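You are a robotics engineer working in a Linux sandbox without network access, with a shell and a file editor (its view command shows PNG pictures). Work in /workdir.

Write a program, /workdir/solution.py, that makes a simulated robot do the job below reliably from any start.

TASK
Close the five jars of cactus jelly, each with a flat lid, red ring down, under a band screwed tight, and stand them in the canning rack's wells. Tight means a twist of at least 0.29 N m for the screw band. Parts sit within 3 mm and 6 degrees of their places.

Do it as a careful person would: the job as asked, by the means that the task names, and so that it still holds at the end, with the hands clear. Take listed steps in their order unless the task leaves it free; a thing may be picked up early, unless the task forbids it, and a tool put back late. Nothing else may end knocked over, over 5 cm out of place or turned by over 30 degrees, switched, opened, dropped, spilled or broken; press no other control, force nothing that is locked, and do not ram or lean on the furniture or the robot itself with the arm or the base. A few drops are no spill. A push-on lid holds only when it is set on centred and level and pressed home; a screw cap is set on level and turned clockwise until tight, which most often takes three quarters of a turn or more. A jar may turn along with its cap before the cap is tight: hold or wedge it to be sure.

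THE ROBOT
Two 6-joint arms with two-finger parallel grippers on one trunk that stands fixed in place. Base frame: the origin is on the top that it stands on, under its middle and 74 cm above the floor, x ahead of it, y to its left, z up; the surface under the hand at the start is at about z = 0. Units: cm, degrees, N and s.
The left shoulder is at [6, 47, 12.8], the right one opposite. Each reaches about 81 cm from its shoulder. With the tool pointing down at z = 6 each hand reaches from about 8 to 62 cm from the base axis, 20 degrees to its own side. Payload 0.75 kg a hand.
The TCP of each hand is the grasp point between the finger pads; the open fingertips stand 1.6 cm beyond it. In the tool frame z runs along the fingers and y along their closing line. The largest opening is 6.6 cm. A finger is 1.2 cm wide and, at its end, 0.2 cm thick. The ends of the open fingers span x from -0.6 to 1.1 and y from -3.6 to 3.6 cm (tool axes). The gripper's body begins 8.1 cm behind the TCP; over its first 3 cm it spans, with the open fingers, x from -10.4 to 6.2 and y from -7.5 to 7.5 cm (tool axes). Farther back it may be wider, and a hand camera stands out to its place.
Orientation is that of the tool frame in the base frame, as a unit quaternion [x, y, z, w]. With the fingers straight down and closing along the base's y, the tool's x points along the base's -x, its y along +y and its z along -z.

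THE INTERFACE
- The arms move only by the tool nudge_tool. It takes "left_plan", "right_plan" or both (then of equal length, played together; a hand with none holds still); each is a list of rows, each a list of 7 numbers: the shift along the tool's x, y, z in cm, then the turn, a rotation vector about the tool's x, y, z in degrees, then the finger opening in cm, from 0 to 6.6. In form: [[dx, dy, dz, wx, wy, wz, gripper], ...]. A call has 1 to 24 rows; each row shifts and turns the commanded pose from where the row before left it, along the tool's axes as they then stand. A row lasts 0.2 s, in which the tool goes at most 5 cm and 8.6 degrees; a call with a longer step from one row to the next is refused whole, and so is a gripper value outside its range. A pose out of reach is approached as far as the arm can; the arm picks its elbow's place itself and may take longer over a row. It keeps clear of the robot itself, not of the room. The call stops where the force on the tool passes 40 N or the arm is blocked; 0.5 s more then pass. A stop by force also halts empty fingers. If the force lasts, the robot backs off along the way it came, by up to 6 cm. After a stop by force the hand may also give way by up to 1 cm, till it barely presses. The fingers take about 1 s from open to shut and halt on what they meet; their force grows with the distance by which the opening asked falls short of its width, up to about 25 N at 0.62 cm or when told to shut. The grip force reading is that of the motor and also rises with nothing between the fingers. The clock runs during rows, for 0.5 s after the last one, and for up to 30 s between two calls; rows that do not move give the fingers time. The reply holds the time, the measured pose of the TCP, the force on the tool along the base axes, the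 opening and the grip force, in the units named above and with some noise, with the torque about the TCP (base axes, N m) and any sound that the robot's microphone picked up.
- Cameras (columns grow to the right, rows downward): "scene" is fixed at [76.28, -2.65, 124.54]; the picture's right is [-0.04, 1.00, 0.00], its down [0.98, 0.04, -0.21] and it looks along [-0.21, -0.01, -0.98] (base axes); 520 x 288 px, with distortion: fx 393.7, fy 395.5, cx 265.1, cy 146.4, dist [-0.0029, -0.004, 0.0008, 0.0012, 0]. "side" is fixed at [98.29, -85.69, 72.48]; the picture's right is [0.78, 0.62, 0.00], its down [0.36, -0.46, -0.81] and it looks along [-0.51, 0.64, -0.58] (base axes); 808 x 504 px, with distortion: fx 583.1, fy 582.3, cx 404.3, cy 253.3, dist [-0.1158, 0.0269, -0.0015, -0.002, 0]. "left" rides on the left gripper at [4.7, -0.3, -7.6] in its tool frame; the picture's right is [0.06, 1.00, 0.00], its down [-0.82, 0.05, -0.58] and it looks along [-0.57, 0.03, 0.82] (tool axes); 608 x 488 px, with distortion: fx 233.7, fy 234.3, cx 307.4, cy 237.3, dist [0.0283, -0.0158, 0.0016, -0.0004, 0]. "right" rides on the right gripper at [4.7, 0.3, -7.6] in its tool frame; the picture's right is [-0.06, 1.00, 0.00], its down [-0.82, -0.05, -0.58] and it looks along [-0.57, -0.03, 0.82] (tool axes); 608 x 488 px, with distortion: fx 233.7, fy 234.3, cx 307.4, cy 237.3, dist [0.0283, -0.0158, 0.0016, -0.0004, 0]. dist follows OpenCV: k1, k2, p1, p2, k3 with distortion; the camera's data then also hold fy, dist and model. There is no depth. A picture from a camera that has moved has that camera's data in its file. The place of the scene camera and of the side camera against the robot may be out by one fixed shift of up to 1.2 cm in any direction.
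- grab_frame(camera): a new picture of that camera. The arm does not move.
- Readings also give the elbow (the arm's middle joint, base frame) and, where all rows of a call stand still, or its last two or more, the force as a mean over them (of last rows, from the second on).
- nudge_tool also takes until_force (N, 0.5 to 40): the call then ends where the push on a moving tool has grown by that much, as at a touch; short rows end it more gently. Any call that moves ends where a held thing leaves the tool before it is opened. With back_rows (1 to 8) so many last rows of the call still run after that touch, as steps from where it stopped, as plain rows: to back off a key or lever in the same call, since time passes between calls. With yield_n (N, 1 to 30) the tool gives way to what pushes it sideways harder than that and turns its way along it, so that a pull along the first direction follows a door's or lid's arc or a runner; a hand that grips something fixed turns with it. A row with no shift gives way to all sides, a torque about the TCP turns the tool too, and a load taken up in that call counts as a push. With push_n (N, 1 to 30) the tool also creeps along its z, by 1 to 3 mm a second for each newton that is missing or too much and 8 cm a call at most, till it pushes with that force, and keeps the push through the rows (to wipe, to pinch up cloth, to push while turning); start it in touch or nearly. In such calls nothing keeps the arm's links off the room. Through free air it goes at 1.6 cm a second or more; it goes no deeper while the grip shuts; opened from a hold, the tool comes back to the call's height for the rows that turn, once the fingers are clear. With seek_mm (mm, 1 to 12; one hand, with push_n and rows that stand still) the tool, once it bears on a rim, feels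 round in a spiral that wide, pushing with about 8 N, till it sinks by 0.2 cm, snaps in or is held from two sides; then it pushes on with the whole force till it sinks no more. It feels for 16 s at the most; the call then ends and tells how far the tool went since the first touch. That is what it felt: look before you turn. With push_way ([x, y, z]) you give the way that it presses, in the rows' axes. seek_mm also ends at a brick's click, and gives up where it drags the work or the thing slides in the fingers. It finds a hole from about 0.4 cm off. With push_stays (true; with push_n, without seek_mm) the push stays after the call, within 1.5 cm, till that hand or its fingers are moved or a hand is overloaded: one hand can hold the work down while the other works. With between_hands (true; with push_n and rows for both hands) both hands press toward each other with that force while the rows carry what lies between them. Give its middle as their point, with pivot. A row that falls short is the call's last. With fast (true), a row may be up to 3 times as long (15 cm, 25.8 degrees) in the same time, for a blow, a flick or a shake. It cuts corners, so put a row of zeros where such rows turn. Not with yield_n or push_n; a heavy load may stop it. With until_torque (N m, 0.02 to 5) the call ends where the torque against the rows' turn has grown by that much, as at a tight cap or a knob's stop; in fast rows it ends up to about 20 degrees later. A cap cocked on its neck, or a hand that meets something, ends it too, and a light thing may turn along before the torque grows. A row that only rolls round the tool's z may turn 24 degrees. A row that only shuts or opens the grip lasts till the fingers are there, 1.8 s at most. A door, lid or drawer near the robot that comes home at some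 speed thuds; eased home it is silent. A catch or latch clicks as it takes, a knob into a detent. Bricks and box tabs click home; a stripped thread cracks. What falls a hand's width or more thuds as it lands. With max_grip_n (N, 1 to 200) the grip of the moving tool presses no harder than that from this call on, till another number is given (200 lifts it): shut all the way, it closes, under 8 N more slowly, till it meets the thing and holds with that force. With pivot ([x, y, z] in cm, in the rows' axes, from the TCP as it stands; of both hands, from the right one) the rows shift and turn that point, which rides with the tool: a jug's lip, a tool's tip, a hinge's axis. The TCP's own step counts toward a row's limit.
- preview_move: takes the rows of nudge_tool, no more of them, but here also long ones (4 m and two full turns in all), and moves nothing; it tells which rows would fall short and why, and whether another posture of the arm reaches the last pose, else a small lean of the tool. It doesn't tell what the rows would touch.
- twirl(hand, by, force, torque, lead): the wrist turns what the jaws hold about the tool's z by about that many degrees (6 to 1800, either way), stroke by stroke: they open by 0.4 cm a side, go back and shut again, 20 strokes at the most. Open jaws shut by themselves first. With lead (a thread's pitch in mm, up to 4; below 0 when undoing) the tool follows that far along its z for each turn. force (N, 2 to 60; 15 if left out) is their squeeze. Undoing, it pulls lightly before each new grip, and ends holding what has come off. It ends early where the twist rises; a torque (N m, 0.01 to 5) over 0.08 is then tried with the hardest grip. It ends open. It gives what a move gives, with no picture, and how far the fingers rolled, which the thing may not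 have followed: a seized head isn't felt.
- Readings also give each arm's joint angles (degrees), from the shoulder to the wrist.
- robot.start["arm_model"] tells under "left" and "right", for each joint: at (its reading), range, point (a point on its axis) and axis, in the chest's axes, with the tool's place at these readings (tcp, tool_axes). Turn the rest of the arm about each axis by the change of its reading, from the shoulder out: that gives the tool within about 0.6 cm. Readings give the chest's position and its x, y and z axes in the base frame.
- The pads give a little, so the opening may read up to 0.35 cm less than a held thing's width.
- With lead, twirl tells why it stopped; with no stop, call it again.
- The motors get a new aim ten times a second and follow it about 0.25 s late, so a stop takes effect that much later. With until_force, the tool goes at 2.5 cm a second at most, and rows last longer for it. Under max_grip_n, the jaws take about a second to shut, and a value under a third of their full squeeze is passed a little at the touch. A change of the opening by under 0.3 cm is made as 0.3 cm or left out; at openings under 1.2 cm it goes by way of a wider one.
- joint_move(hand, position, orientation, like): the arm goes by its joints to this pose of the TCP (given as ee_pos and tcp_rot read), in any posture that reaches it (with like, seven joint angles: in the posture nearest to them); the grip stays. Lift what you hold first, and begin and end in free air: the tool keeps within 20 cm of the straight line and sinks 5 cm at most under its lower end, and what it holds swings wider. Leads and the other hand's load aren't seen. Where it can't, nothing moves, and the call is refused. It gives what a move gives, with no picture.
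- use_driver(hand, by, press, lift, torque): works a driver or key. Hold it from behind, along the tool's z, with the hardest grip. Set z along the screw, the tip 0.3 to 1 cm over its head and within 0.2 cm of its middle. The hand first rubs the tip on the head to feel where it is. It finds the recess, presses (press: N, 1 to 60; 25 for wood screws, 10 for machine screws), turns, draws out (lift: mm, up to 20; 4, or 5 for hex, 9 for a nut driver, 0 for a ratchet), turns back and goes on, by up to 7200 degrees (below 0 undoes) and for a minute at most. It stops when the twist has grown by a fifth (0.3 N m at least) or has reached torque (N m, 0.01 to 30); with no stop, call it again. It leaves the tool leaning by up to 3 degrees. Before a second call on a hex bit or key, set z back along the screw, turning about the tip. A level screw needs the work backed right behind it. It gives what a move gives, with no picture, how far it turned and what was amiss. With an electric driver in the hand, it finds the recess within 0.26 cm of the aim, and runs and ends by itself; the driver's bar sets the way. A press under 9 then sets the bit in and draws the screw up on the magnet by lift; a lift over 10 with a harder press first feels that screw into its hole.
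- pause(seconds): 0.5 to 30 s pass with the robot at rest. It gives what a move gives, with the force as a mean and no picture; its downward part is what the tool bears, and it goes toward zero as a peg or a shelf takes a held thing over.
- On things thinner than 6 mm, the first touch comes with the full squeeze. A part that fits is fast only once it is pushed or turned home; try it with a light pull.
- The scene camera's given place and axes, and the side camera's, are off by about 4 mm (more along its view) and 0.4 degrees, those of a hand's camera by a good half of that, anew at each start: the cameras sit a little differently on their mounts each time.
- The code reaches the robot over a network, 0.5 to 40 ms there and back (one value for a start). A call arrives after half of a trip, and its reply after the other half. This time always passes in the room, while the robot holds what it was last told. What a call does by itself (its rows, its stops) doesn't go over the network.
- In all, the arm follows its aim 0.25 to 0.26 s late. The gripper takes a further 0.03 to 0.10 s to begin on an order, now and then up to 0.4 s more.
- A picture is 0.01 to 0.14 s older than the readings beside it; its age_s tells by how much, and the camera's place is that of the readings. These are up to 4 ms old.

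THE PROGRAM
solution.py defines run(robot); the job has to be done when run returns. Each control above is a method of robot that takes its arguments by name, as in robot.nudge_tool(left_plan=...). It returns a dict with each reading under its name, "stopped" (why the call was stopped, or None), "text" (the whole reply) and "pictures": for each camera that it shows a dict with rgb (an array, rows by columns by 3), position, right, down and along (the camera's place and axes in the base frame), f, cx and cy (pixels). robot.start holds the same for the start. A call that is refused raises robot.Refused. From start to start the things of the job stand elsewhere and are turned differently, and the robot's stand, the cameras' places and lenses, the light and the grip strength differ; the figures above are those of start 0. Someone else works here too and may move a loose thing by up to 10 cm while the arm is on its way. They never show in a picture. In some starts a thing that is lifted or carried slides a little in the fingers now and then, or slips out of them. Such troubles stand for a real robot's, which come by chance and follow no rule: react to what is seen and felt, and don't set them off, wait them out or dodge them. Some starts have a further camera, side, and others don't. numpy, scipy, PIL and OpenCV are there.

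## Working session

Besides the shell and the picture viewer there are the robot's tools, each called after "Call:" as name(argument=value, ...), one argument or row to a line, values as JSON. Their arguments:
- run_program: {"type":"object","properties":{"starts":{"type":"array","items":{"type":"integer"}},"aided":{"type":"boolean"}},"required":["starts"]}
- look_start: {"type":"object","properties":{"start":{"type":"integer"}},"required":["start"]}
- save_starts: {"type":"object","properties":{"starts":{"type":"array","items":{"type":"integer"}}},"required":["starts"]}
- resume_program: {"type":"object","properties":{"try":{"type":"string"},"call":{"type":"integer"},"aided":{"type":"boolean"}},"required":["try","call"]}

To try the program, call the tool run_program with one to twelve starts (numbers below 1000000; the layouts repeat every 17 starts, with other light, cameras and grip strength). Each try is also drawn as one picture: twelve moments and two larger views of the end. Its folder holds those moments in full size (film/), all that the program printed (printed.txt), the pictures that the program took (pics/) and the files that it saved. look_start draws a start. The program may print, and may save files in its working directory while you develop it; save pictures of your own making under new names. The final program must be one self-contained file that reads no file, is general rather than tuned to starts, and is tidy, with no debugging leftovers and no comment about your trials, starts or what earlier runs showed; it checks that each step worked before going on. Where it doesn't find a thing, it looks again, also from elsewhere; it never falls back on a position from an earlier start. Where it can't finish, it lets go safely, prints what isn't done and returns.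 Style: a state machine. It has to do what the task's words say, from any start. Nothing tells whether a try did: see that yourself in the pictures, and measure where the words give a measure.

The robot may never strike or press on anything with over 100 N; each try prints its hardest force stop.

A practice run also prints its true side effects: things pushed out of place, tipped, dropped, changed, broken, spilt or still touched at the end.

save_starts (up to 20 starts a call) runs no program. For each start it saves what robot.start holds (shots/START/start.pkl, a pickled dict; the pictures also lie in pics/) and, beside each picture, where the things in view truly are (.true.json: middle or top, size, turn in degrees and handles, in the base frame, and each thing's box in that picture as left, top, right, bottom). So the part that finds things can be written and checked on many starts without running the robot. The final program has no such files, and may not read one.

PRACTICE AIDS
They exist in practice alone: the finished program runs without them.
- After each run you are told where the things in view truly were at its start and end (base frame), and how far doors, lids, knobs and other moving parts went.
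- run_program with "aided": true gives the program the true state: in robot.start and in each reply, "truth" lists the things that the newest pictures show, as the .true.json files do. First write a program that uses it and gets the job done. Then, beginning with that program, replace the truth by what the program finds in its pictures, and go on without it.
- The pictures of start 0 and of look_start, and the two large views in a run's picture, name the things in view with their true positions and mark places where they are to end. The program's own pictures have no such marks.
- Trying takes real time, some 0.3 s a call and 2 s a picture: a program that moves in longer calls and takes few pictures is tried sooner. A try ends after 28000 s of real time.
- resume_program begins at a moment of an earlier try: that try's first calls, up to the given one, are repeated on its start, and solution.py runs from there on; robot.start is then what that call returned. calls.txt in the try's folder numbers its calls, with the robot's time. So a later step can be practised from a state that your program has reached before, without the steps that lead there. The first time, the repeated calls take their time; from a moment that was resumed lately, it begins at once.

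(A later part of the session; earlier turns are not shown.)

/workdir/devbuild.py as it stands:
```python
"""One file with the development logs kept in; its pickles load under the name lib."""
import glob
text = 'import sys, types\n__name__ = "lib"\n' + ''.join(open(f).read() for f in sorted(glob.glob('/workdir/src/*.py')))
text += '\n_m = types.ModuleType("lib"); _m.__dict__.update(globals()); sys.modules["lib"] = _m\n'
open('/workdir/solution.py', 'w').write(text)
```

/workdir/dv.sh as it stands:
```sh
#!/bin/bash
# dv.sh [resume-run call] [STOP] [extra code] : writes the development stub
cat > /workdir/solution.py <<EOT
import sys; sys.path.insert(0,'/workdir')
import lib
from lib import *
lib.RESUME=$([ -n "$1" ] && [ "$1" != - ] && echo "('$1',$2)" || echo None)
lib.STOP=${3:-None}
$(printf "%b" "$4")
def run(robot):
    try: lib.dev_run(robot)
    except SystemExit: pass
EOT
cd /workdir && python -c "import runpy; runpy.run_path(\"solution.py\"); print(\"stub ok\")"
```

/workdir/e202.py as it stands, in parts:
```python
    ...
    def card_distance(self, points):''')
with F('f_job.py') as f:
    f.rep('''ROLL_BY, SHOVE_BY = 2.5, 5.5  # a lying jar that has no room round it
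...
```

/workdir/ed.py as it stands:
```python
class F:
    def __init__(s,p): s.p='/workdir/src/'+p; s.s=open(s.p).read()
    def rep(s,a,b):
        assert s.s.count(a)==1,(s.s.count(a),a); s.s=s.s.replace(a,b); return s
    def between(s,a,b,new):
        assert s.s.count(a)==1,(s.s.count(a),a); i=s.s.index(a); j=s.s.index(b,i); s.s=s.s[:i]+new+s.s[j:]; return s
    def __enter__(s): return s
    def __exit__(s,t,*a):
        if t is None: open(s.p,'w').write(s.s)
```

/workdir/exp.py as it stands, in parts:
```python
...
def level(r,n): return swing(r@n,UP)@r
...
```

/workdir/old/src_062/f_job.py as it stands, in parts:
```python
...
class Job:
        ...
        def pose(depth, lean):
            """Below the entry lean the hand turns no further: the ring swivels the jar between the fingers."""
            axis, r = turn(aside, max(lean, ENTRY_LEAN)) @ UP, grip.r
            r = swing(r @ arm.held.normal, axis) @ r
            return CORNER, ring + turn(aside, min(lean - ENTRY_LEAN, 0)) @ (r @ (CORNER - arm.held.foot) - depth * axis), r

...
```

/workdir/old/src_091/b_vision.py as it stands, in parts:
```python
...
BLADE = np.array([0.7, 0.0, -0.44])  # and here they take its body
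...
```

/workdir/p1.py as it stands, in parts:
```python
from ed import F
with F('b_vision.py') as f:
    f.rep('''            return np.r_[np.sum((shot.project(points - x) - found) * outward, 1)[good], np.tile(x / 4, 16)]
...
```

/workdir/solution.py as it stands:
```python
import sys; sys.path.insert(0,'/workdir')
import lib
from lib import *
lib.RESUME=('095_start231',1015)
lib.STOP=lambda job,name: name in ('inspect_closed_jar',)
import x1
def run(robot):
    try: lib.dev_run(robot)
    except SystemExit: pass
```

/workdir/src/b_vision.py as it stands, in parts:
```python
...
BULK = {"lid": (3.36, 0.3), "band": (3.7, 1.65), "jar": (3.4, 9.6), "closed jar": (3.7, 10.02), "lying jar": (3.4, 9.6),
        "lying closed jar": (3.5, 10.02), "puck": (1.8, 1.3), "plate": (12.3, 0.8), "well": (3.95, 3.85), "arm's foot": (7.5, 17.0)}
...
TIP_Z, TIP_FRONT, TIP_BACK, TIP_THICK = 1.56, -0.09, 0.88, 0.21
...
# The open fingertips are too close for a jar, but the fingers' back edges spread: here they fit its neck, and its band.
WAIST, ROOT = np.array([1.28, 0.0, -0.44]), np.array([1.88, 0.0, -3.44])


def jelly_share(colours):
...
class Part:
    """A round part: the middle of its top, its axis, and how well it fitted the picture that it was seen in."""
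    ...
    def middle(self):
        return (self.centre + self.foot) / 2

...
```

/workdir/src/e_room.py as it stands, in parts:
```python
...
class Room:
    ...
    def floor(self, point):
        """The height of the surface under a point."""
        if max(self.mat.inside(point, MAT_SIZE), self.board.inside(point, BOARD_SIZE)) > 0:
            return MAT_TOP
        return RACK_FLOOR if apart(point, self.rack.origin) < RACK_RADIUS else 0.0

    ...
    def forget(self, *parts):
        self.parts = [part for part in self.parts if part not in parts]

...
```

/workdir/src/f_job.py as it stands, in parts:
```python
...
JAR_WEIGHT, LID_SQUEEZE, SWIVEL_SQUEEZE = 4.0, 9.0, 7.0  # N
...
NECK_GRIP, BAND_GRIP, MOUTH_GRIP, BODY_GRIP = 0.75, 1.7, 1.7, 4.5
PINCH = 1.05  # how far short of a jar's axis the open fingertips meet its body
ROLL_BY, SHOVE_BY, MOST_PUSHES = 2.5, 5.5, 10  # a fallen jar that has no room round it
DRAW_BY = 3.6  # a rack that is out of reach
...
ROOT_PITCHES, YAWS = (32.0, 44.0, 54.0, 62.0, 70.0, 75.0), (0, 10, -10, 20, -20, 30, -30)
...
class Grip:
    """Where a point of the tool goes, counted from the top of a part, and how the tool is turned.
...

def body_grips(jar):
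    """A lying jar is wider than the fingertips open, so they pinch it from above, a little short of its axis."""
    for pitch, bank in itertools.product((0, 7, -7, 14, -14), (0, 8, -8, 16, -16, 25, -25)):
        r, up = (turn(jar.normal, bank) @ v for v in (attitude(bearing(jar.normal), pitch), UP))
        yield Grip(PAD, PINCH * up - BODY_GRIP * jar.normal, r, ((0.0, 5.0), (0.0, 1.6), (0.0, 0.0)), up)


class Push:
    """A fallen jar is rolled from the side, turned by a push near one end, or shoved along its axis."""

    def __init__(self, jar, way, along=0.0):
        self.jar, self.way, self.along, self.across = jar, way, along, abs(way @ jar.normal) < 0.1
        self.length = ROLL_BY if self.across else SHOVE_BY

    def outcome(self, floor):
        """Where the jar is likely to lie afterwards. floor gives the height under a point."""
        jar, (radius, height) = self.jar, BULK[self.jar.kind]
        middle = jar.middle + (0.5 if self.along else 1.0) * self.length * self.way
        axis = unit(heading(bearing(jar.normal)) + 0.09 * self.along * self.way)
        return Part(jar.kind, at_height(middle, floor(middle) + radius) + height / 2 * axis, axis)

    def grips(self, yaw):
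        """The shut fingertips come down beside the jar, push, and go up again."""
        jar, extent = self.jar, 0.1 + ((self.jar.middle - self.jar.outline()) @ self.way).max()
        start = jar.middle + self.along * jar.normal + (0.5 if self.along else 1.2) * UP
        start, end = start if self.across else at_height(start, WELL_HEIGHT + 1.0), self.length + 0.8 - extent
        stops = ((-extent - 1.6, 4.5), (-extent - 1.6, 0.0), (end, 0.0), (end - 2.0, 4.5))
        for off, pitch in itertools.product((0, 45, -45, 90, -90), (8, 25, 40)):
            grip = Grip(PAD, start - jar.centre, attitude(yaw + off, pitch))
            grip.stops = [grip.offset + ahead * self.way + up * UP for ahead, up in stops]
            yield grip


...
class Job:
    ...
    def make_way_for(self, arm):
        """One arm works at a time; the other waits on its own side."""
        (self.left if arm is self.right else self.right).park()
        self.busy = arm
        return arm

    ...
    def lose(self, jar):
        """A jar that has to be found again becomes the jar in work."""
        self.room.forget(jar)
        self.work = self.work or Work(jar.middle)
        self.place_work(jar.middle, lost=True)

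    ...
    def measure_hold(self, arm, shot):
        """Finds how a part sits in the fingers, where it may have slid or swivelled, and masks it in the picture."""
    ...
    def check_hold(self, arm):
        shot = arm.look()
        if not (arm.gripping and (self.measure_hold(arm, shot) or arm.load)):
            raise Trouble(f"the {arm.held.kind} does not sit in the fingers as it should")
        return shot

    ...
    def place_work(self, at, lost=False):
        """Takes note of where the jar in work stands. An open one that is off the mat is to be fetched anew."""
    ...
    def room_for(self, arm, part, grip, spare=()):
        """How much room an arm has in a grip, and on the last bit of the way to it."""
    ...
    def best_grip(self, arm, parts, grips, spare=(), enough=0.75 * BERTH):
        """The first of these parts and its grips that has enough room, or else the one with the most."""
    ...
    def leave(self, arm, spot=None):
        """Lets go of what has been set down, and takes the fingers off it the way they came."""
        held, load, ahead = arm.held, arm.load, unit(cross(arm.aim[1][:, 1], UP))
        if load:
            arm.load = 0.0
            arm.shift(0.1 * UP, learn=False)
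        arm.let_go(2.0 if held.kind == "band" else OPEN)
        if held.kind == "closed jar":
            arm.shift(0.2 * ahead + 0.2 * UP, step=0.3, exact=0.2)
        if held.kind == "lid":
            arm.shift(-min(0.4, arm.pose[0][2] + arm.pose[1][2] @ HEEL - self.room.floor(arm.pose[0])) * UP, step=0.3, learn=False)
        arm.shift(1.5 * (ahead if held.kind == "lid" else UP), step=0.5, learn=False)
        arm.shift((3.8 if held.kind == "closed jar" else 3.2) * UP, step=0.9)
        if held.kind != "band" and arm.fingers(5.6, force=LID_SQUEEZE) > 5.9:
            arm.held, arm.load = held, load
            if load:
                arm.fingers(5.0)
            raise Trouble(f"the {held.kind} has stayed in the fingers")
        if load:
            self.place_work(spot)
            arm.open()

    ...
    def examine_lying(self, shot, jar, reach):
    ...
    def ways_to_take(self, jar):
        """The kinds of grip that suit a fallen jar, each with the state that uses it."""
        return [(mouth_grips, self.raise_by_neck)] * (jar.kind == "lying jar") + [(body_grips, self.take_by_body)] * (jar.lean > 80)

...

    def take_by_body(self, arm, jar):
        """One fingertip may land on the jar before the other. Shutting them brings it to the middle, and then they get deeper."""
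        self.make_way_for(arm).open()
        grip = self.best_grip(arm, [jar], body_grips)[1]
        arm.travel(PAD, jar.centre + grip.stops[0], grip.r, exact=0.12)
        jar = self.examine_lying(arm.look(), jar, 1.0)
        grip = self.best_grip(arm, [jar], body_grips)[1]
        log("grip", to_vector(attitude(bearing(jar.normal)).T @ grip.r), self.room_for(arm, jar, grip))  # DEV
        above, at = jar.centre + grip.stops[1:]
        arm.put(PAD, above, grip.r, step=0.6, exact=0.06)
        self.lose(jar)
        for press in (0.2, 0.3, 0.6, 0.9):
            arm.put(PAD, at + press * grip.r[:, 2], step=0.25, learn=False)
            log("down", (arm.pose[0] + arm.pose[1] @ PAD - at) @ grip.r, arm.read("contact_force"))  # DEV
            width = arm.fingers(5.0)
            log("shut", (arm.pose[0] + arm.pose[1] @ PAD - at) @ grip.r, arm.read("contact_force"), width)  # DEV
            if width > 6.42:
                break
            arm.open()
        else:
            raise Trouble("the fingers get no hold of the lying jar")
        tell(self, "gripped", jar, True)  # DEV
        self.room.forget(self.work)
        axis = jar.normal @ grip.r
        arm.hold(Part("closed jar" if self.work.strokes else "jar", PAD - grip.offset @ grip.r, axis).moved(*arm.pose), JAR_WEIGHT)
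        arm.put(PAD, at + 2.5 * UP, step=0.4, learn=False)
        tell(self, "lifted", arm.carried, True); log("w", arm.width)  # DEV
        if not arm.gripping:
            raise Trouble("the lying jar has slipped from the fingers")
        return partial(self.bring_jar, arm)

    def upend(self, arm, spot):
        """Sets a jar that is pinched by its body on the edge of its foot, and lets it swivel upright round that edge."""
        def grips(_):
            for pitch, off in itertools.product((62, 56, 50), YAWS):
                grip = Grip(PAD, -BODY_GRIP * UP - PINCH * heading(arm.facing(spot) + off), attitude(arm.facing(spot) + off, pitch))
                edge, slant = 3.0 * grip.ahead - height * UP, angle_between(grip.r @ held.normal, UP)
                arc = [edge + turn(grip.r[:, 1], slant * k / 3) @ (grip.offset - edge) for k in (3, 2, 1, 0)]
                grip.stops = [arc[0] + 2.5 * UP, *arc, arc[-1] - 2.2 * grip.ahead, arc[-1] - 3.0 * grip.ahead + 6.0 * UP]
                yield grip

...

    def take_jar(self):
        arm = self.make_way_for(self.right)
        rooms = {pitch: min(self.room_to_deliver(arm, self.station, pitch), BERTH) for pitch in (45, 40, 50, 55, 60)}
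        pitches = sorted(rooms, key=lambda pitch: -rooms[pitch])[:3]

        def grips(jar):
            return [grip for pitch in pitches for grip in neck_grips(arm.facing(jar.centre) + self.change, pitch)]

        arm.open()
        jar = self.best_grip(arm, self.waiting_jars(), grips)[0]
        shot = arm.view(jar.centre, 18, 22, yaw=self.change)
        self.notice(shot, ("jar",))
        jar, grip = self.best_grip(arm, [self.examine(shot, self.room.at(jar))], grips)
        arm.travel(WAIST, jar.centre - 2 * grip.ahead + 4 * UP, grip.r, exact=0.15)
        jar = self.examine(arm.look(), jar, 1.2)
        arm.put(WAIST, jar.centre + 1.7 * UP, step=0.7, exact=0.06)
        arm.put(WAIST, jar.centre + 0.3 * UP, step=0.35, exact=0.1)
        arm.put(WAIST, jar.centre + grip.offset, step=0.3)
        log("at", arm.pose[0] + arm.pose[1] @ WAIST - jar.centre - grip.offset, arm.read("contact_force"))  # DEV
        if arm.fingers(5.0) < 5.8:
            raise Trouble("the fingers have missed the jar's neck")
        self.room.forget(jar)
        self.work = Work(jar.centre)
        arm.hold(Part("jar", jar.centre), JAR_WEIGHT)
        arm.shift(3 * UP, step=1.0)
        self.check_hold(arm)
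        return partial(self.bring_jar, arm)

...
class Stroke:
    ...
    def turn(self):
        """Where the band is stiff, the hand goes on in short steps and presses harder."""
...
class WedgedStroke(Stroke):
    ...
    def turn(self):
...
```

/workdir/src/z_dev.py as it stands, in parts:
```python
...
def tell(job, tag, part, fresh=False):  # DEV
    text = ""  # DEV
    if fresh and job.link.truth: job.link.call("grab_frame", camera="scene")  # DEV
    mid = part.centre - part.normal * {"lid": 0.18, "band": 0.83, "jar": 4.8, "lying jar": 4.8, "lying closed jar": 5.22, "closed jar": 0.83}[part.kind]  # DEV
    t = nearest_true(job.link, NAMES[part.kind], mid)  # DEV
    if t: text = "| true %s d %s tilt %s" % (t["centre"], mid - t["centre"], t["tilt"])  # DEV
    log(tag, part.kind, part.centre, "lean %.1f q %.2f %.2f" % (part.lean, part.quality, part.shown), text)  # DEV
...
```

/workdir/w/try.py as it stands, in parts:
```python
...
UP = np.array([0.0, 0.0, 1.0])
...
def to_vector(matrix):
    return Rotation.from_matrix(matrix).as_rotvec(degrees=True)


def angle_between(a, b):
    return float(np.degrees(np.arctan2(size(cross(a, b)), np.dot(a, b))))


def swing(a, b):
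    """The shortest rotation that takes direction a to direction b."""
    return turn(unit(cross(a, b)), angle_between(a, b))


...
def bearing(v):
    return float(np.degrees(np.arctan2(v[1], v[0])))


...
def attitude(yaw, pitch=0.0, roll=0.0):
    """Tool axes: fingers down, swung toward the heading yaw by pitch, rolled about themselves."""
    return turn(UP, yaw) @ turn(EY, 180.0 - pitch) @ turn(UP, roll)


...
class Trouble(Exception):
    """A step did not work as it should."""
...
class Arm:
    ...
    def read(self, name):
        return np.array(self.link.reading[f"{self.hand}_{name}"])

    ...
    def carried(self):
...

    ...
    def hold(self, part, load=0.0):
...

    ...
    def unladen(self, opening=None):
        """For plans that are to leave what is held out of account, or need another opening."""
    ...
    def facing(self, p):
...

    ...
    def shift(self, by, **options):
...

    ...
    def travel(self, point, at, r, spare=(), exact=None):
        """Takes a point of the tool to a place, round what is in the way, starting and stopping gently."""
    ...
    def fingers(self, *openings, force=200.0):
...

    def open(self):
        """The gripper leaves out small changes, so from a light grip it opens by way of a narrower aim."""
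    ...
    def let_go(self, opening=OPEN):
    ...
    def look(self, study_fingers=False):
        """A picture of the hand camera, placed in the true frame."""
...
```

```bash
cd /workdir && sed -n '22,110p' runs/107_start231/log.txt | grep -v " lying lying" | cut -c1-170
```

```text
1033 == take_by_body t 1700 real 92
1037 --- bank 0 pitch 0 top 3.3
1046 shut miss [0.22 0.07 0.18] F [ 2.89  5.57 10.3 ] w 6.55 jar moved [0.06 0.28 0.  ] tilt 88
1047   ! stop 1047 ['left_ee_pos: [40.65, 2.19, 7.64]', 'left_contact_force: [0.7, -0.2, 0.5]', 'left_gripper_width: 4.75', 'left_elbow: [22.4, 26.08, 27.9]', "left joint
1047 T stopped in row 7 (left hand): the held thing left the tool
1051 T the left hand does not reach [41.  2.  9.]
1061 --- bank 8 pitch 0 top 3.3
1070 shut miss [0.22 0.14 0.18] F [3.23 4.84 9.5 ] w 6.55 jar moved [0.06 0.28 0.  ] tilt 88
1072 raised miss [ 0.89 -0.18 -0.29] F [ 8.44 15.39 -2.7 ] w 6.51 jar moved [-0.28  0.06  0.4 ] tilt 82
1076 raised miss [ 2.62 -0.63  0.7 ] F [8.33 7.43 5.  ] w 6.47 jar moved [-2.09 -0.24  2.3 ] tilt 53
1079   ! stop 1079 ['left_ee_pos: [40.84, 2.41, 7.33]', 'left_contact_force: [3.0, -4.8, 2.6]', 'left_gripper_width: 5.04', 'left_elbow: [20.69, 27.7, 31.5]', "left joint
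1079 T stopped in row 5 (left hand): the held thing left the tool
1088 --- bank 0 pitch 10 top 3.3
1094 shut miss [ 0.19 -0.05  0.13] F [ 0.43 -1.26  6.7 ] w 6.55 jar moved [0.03 0.14 0.  ] tilt 88
1096 raised miss [ 0.68 -0.35 -0.47] F [ 2.96  0.54 -7.  ] w 6.55 jar moved [-0.56 -0.23  0.4 ] tilt 83
1097   ! stop 1097 ['left_ee_pos: [42.22, 2.95, 7.75]', 'left_contact_force: [0.9, -0.8, 1.7]', 'left_gripper_width: 4.85', 'left_elbow: [24.0, 27.81, 28.37]', "left join
1097 T stopped in row 7 (left hand): the held thing left the tool
1101 T the left hand does not reach [41.  2. 10.]
1106 --- bank 16 pitch 0 top 3.3
1112 shut miss [ 0.02 -0.12  0.12] F [-1.1  -6.12  5.9 ] w 6.55 jar moved [0.03 0.14 0.  ] tilt 88
1114 raised miss [ 0.87 -0.46 -0.46] F [ 7.38 13.9  -3.  ] w 6.47 jar moved [-0.16 -0.11  0.3 ] tilt 84
1118 raised miss [ 2.45 -0.68  0.55] F [7.36 2.2  2.3 ] w 6.24 jar moved [-1.86  0.05  2.  ] tilt 54
1120   ! stop 1120 ['left_ee_pos: [42.43, 4.3, 7.98]', 'left_contact_force: [3.1, -2.8, 1.2]', 'left_gripper_width: 4.98', 'left_elbow: [19.78, 30.22, 34.3]', "left joint
1120 T stopped in row 4 (left hand): the held thing left the tool
1131 --- bank 0 pitch 20 top 2.8
1140 shut miss [ 0.32 -0.19  0.24] F [-0.44 -2.51  9.5 ] w 6.55 jar moved [0.08 0.06 0.  ] tilt 88
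1142 raised miss [ 1.02 -0.25 -0.31] F [ 3.73  2.05 -5.5 ] w 6.4 jar moved [-0.22 -0.05  0.3 ] tilt 84
1144   ! stop 1144 ['left_ee_pos: [42.89, 3.52, 8.37]', 'left_contact_force: [-4.7, 4.4, -1.7]', 'left_gripper_width: 5.0', 'left_elbow: [25.48, 29.21, 28.19]', "left joi
1144 T stopped in row 2 (left hand): the held thing left the tool
1148 T the left hand does not reach [41.  2. 10.]
```

```bash
cd /workdir && cat > p.py <<'EOF'
from ed import F
with F('f_job.py') as f:
    f.between("def body_grips(jar):", "class Push:", '''def body_grips(floor, jar):
    """The fingers come down behind the foot of a lying jar and slide along its body, just above the floor, which must be level.

    Their leading edges lean over the jar, and so roll it into the middle."""
    for bank, pitch in itertools.product((0, 4, -4, 8, -8, 13, -13), (-8, -2, 5)):
        r, up = (turn(jar.normal, bank) @ v for v in (attitude(bearing(jar.normal), pitch), UP))
        tips = (box((TIP_FRONT - 0.3, TIP_BACK + 0.3), (-3.8, 3.8), (TIP_Z, TIP_Z), 8) - BLADE) @ r.T
        low, end = (0.25 - BULK["jar"][0] - tips[:, 2].min()) / up[2], BODY_GRIP - BULK[jar.kind][1] - 1.1 - (tips @ jar.normal).max()
        grip = Grip(BLADE, -BODY_GRIP * jar.normal, r, ((end, 7.0), (end, low), (0.55 * end, low), (0.0, low)), up)
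        if len({floor(point) for point in (jar.middle, *np.vstack([jar.centre + stop + tips for stop in grip.stops[1:]]))}) == 1:
            yield grip


''')
    f.rep("PINCH = 1.05  # how far short of a jar's axis the open fingertips meet its body\n", "")
    f.rep("""        return [(mouth_grips, self.raise_by_neck)] * (jar.kind == "lying jar") + [(body_grips, self.take_by_body)] * (jar.lean > 80)""",
          """        by_neck, by_body = (mouth_grips, self.raise_by_neck), (partial(body_grips, self.room.floor), self.take_by_body)
        return [by_neck] * (jar.kind == "lying jar") + [by_body] * (jar.lean > 80)""")
    f.between("    def take_by_body(self, arm, jar):", "    def take_jar(self):", '''    def take_by_body(self, arm, jar):
        """The fingertips feel for the floor, since they must pass as low as they can and yet not rub on it."""
        self.make_way_for(arm).open()
        grip = self.best_grip(arm, [jar], partial(body_grips, self.room.floor))[1]
        log("grip", to_vector(attitude(bearing(jar.normal)).T @ grip.r), (grip.stops[0] - grip.offset) @ jar.normal, self.room_for(arm, jar, grip))  # DEV
        arm.travel(BLADE, jar.centre + grip.stops[0], grip.r, exact=0.12)
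        before, jar = jar, self.examine_lying(arm.look(), jar, 1.0)
        spin = swing(before.normal, jar.normal)
        behind, halfway, end = jar.centre + np.array(grip.stops[1:]) @ spin.T
        self.lose(jar)
        arm.put(BLADE, behind + 1.5 * UP, spin @ grip.r, step=0.7, exact=0.08)
        arm.put(BLADE, behind - 0.6 * UP, step=0.25, learn=False)
        lift = (arm.pose[0] + arm.pose[1] @ BLADE - behind + 0.35) * UP
        log("lift", lift, arm.read("contact_force"))  # DEV
        for at, exact in ((behind, 0.06), (halfway, 0.1), (end, 0.15)):
            arm.put(BLADE, at + lift, step=0.3, exact=exact)
            log("at", (arm.pose[0] + arm.pose[1] @ BLADE - at - lift) @ turn(UP, bearing(jar.normal)), arm.read("contact_force"))  # DEV
            tell(self, "    ", jar, True)  # DEV
        if arm.fingers(5.0) < 5.9:
            raise Trouble("the fingers have missed the lying jar")
        tell(self, "gripped", jar, True); log("w", arm.width)  # DEV
        self.room.forget(self.work)
        arm.hold(Part("closed jar" if self.work.strokes else "jar", jar.centre + lift, jar.normal), JAR_WEIGHT)
        arm.held.centre -= EY * arm.held.centre[1]
        arm.shift(3 * UP, step=0.6)
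        tell(self, "lifted", arm.carried, True)  # DEV
        self.check_hold(arm)
        return partial(self.bring_jar, arm)

    def upend(self, arm, spot):
        """Sets a jar that is held across the fingers on the edge of its foot, and lets it swivel upright round that edge."""
        def grips(_):
            for pitch, off in itertools.product((62, 56, 50), YAWS):
                grip = Grip(held.centre - depth * held.normal, -depth * UP, attitude(arm.facing(spot) + off, pitch))
                edge, slant = 3.0 * grip.ahead - height * UP, angle_between(grip.r @ held.normal, UP)
                arc = [edge + turn(grip.r[:, 1], slant * k / 3) @ (grip.offset - edge) for k in (3, 2, 1, 0)]
                grip.stops = [arc[0] + 2.5 * UP, *arc, arc[-1] + 1.5 * (grip.ahead + UP), arc[-1] + 2.2 * grip.ahead + 7.5 * UP]
                yield grip

        held, height = arm.held, BULK[arm.held.kind][1]
        jar, depth = Part(held.kind, spot + height * UP), (held.centre - BLADE) @ held.normal
        with arm.unladen():
            grip = self.best_grip(arm, [jar], grips)[1]
        above, *arc, off_it, clear = jar.centre + grip.stops
        arm.travel(grip.point, above, grip.r, exact=0.2)
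        tell(self, "slanted", arm.carried, True); log("w", arm.width, "lean", arm.carried.lean)  # DEV
        self.measure_hold(arm, arm.look()); arm.held = held  # DEV
        arm.put(grip.point, arc[0] - 0.3 * UP, step=0.35, learn=False)
        arm.load = 0.0
        arm.fingers(5.0, force=SWIVEL_SQUEEZE)
        for at in arc[1:]:
            arm.put(grip.point, at - 0.2 * UP, step=0.3, learn=False)
            log("swivel", arm.pose[0] + arm.pose[1] @ grip.point - at, arm.read("contact_force"), arm.width, arm.read("finger_force"))  # DEV
            tell(self, "swivel", jar, True)  # DEV
        arm.let_go()
        self.place_work(spot)
        tell(self, "let go", jar, True)  # DEV
        arm.put(grip.point, off_it, step=0.4, learn=False)
        tell(self, "off it", jar, True)  # DEV
        arm.put(grip.point, clear, step=0.6)
        tell(self, "upright", jar, True)  # DEV

''')
with F('b_vision.py') as f:
    f.rep("WAIST, ROOT = np.array([1.28, 0.0, -0.44]), np.array([1.88, 0.0, -3.44])\n", "WAIST, ROOT = np.array([1.28, 0.0, -0.44]), np.array([1.88, 0.0, -3.44])\nBLADE = np.array([1.44, 0.0, -1.25])  # and here its body, when it lies\n")
EOF
python p.py && sed -n '/^def locate_held/,/^def /p' src/b_vision.py; ./dv.sh 095_start231 1015 "lambda job,name: name in ('take_closed_jar','tighten','take_jar','take_lid','right_closed_jar')"
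```

```text
def locate_held(shot, held, slide, swivel):
    """Fits a part that is held, given in tool axes. Between the fingers it can only slide (cm) and swivel (degrees)."""
    (p, r), edges, pivot = shot.tool, edges_of(held.kind, True), PAD if held.kind == "band" else WAIST
    if held.kind != "band":
        held = held.moved(-EY * (held.centre + held.normal * ((pivot - held.centre) @ held.normal))[1], np.eye(3))
    sideways = unit(cross(EY, held.normal))
    for axis, span, far in ((EY, swivel, slide), (sideways, swivel / 3, 0.45), (EY, swivel / 2, slide / 2), (sideways, 4, 0.15)):
        slides, trials = box((-far, far), (0, 0), (-far, far), 0.15), []
        for angle in 2.0 * np.arange(-(span // 2), span // 2 + 1):
            part = held.moved(pivot - turn(axis, angle) @ pivot, turn(axis, angle))
            drawn = [edge_pixels(shot, edge, p + r @ part.centre, r @ part.normal, int(10 * edge[0]) + 4) for edge in edges]
            score = agreement(shot, edges, drawn, lambda points, _: shot.project(points + slides @ r.T), 2.2)
            score = score - 0.02 * np.linalg.norm(slides, axis=1) - 0.001 * abs(angle)
            trials.append((score.max(), part.moved(slides[score.argmax()], np.eye(3))))
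        held = max(trials, key=lambda trial: trial[0])[1]
    return locate(shot, held.kind, p + r @ held.centre, r @ held.normal, 0.0, 0.1, 2.0, True).moved(-r.T @ p, r.T)


def find_edges(shot, edges, centre, normal, span):
stub ok
```

Call:
resume_program(
  try="095_start231",
  call=1015,
  aided=true,
)

```text
start 231: the program ran to its end; ended at 1819 s after 87 calls; force stops 0; side effects: none; picture: runs/108_start231/film.png
truly, at the start (base frame, cm): canning rack middle [54.2, -10.1, 1.9], turned -92.0 degrees; jelly jar middle [51.4, -40.3, 5.8], turned -9.0 degrees; flat lid middle [62.5, 12.6, 2.4], turned 89.0 degrees; jelly jar middle [66.1, -33.6, 5.8], turned -104.0 degrees; flat lid middle [62.7, 23.0, 2.4], turned 89.0 degrees; jelly jar middle [50.6, -28.2, 5.8], turned -177.0 degrees; flat lid middle [62.8, 33.4, 2.4], turned 89.0 degrees; jelly jar middle [48.5, -52.7, 5.8], turned -41.0 degrees; flat lid middle [63.0, 43.8, 2.4], turned 89.0 degrees; jelly jar middle [39.7, -29.9, 5.8], turned 45.0 degrees; flat lid middle [51.6, 18.0, 2.4], turned 89.0 degrees; screw band middle [40.5, 12.9, 1.8], turned 89.0 degrees; screw band middle [37.3, 22.1, 1.8], turned -100.0 degrees; screw band middle [51.7, 30.5, 1.8], turned 68.0 degrees; screw band middle [37.9, 46.8, 1.7], turned 27.0 degrees; screw band middle [53.0, 42.6, 1.8], turned -62.0 degrees
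truly, at the end (base frame, cm): canning rack middle [54.2, -10.1, 1.9], turned -92.0 degrees; jelly jar middle [40.1, 11.1, 5.8], turned -2.0 degrees; flat lid middle [56.6, -18.1, 10.4], turned 7.0 degrees; jelly jar middle [47.4, -14.7, 5.6], turned -129.0 degrees; flat lid middle [47.4, -14.7, 10.4], turned 12.0 degrees; jelly jar middle [62.4, -10.6, 5.6], turned 108.0 degrees; flat lid middle [40.1, 11.2, 10.6], turned 29.0 degrees; jelly jar middle [48.5, -52.7, 5.8], turned -41.0 degrees; flat lid middle [63.0, 43.8, 2.4], turned 89.0 degrees; jelly jar middle [56.6, -18.1, 5.6], turned -15.0 degrees; flat lid middle [62.5, -10.6, 10.4], turned 1.0 degrees; screw band middle [56.6, -18.1, 10.0], turned -64.0 degrees; screw band middle [62.4, -10.6, 10.0], turned 84.0 degrees; screw band middle [47.4, -14.7, 10.0], turned -115.0 degrees; screw band middle [37.8, 47.0, 1.7], turned 27.0 degrees; screw band middle [40.1, 11.1, 10.2], turned 135.0 degrees
```

```bash
cd /workdir && sed -n '15,120p' runs/108_start231/log.txt | cut -c1-180
```

```text
1023 pushed left [-0.03  0.13 -0.03] [ 1.  -0.9  2.5]
1026 pushed left [-2.68 -3.44  2.21] [  2.9 -20.5   6. ]
1027 pushed left [-0.63 -0.22 -0.01] [-5.9  9.1  0. ]
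1027 == find_work t 1688 real 71
1030 look left [44.31  9.23  4.  ] None
1030 found lying closed jar [38.58 -0.96  3.5 ] lean 90.0 q 0.60 1.00 | true [42.0, 3.4, 3.5] d [-0.57  0.02  0.  ] tilt 88
1030 == stand_up t 1693 real 81
1033 lying lying closed jar [38.72 -0.87  3.5 ] lean 90.0 q 0.48 1.00 | true [42.0, 3.4, 3.5] d [-0.49  0.14  0.  ] tilt 88
1033 == push_clear t 1698 real 86
1033 push [ 0.85 -0.53  0.  ] 0.0 gain -2.18 (True, -1.8811271196542887)
1033 push [ 0.85 -0.53  0.  ] 3.7 gain -2.54 (True, -2.2392016393061214)
1033 push [ 0.85 -0.53  0.  ] -3.7 gain -1.43 (True, -1.1297306971567196)
1033 push [-0.85  0.53 -0.  ] 0.0 gain -1.29 (True, -0.986560368475055)
1033 push [-0.85  0.53 -0.  ] 3.7 gain -1.32 (True, -1.210275654850867)
1033 push [-0.85  0.53 -0.  ] -3.7 gain -1.42 (True, -1.1706301111798512)
1033 push [-0.53 -0.85  0.  ] 0.0 gain 1.02 (True, 1.3228485587972754)
1033 push [ 0.53  0.85 -0.  ] 0.0 gain -1.34 (True, -1.036931960241265)
1037 pushed left [ 0.02 -0.05 -0.11] [ 1.4 -1.4  4.3]
1040 pushed left [0.91 0.75 0.01] [-5.1 10.3  0.9]
1041 pushed left [0.03 0.02 0.02] [ 0.7 -1.8 -4.6]
1041 == find_work t 1724 real 124
1044 look right [38.46 -1.29  4.  ] None
1044 found lying closed jar [35.34 -5.7   3.5 ] lean 90.0 q 0.59 1.00 | true [38.9, -1.6, 3.5] d [-0.53  0.15  0.  ] tilt 88
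1044 == stand_up t 1733 real 133
1048 lying lying closed jar [35.34 -5.72  3.5 ] lean 90.0 q 0.57 1.00 | true [38.9, -1.6, 3.5] d [-0.52  0.12  0.  ] tilt 88
1048 == take_by_body t 1739 real 140
1050   ! little room left 0.94
1050 grip [-12.99  -4.98   0.57] -8.687943934628812 0.9441084330229762
1058 lying lying closed jar [35.18 -5.93  3.5 ] lean 90.0 q 0.46 1.00 | true [38.9, -1.6, 3.5] d [-0.63 -0.12  0.  ] tilt 88
1060 lift [0.   0.   0.31] [ 2.  -1.5 13. ]
1066 at [-0.03 -0.06  0.  ] [-4.1  4.2 -3.3]
1067      lying closed jar [35.18 -5.93  3.5 ] lean 90.0 q 0.46 1.00 | true [38.9, -1.6, 3.5] d [-0.63 -0.12  0.  ] tilt 88
1069 at [ 0.03 -0.06  0.05] [-1.   0.2 -0.3]
1070      lying closed jar [35.18 -5.93  3.5 ] lean 90.0 q 0.46 1.00 | true [38.9, -1.9, 3.5] d [-0.63  0.18  0.  ] tilt 88
1073 at [-0.02  0.01 -0.07] [ 3.1 -4.3  0.3]
1074      lying closed jar [35.18 -5.93  3.5 ] lean 90.0 q 0.46 1.00 | true [38.9, -1.9, 3.5] d [-0.63  0.18  0.  ] tilt 88
1076 gripped lying closed jar [35.18 -5.93  3.5 ] lean 90.0 q 0.46 1.00 | true [38.8, -1.9, 3.5] d [-0.53  0.18  0.  ] tilt 88
1076 w 6.34
1078 lifted closed jar [35.01 -5.82  6.61] lean 90.4 q 0.00 0.00 | true [36.2, -5.4, 6.4] d [-0.69  0.25  0.22] tilt 89
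1079 hold closed jar q 0.31 0.53 moved [ 0.03 -0.02 -0.66] 2.8 w 6.34 24.2 ahead/up [3.61 1.68] True
1079 hold closed jar q 0.00 1.00 moved [ 0.48 -0.65 -3.04] 36.0 w 6.34 24.2 ahead/up [ 3.85 -0.69] True
1079 == bring_jar t 1778 real 192
1079 route 4.0 False 4 0.08
1085 slanted closed jar [44.43  9.88 13.45] lean 33.1 q 0.00 0.00 | true [44.7, 9.9, 12.7] d [-0.7   0.12  0.05] tilt 30
1085 w 6.32 lean 33.050757695629514
1086 hold closed jar q 0.30 0.53 moved [-0.17  0.21  0.11] 5.9 w 6.32 24.4 ahead/up [-0.23  4.53] True
1086 hold closed jar q 0.00 1.00 moved [ 2.56 -0.83 -1.63] 36.0 w 6.32 24.4 ahead/up [2.68 2.79] True
1089 swivel [ 0.01 -0.09  0.15] [ 5.2 -7.6 -3. ] 6.32 7.8
1090 swivel closed jar [38.79 11.57 11.02] lean 0.0 q 0.00 0.00 | true [43.1, 10.1, 10.6] d [-4.31  1.47 -0.41] tilt 20
1091 swivel [ 0.16 -0.09  0.15] [ 6.2 -7.2 -4.2] 6.36 7.9
1092 swivel closed jar [38.79 11.57 11.02] lean 0.0 q 0.00 0.00 | true [41.8, 10.6, 10.6] d [-3.01  0.97 -0.41] tilt 12
1093 swivel [ 0.19 -0.07  0.25] [ 4.8 -6.3 -1.6] 6.43 7.7
1094 swivel closed jar [38.79 11.57 11.02] lean 0.0 q 0.00 0.00 | true [40.5, 11.0, 10.3] d [-1.71  0.57 -0.11] tilt 3
1096 let go closed jar [38.79 11.57 11.02] lean 0.0 q 0.00 0.00 | true [39.9, 11.1, 10.2] d [-1.11  0.47 -0.01] tilt 0
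1098 off it closed jar [38.79 11.57 11.02] lean 0.0 q 0.00 0.00 | true [40.0, 11.1, 10.2] d [-1.21  0.47 -0.01] tilt 0
1100 upright closed jar [38.79 11.57 11.02] lean 0.0 q 0.00 0.00 | true [40.1, 11.1, 10.2] d [-1.31  0.47 -0.01] tilt 0
1100 == next_step t 1814 real 275
1100 == inspect_closed_jar t 1814 real 275
1102 work shows band off 0.78 rise 0.62 lean 0.6
1102 top band [39.53 11.32 11.22] lean 0.6 q 0.81 1.00 | true [40.1, 11.1, 10.2] d [-0.56  0.21  0.19] tilt 0
1102 plan [('0.37', 2, 'l', 54), ('0.99', 1, 'l', 62)]
1102 == take_closed_jar t 1819 real 284
```

```bash
cd /workdir && cat > p.py <<'EOF'
from ed import F
with F('f_job.py') as f:
    f.rep('''        arm.shift((3.8 if held.kind == "closed jar" else 3.2) * UP, step=0.9)
        if held.kind != "band" and''', '''        arm.shift((3.8 if held.kind == "closed jar" else 3.2) * UP, step=0.9)
        self.check_release(arm, held, load, spot)

    def check_release(self, arm, held, load, spot):
        """Shutting the fingers a little shows whether they have come away empty."""
        if held.kind != "band" and''')
    f.rep('''        arm.let_go()
        self.place_work(spot)
        tell(self, "let go", jar, True)  # DEV
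''', '''        arm.let_go()
        tell(self, "let go", jar, True)  # DEV
''')
    f.rep('''        tell(self, "upright", jar, True)  # DEV
''', '''        tell(self, "upright", jar, True)  # DEV
        self.check_release(arm, held, JAR_WEIGHT, spot)
''')
    f.rep('''        self.measure_hold(arm, arm.look()); arm.held = held  # DEV
''','')
EOF
python p.py && python build.py w/try.py && python devbuild.py && wc -l solution.py && grep -c "import lib" solution.py; nproc
```

```text
2515 lines; longest 175
2659 solution.py
0
2
```

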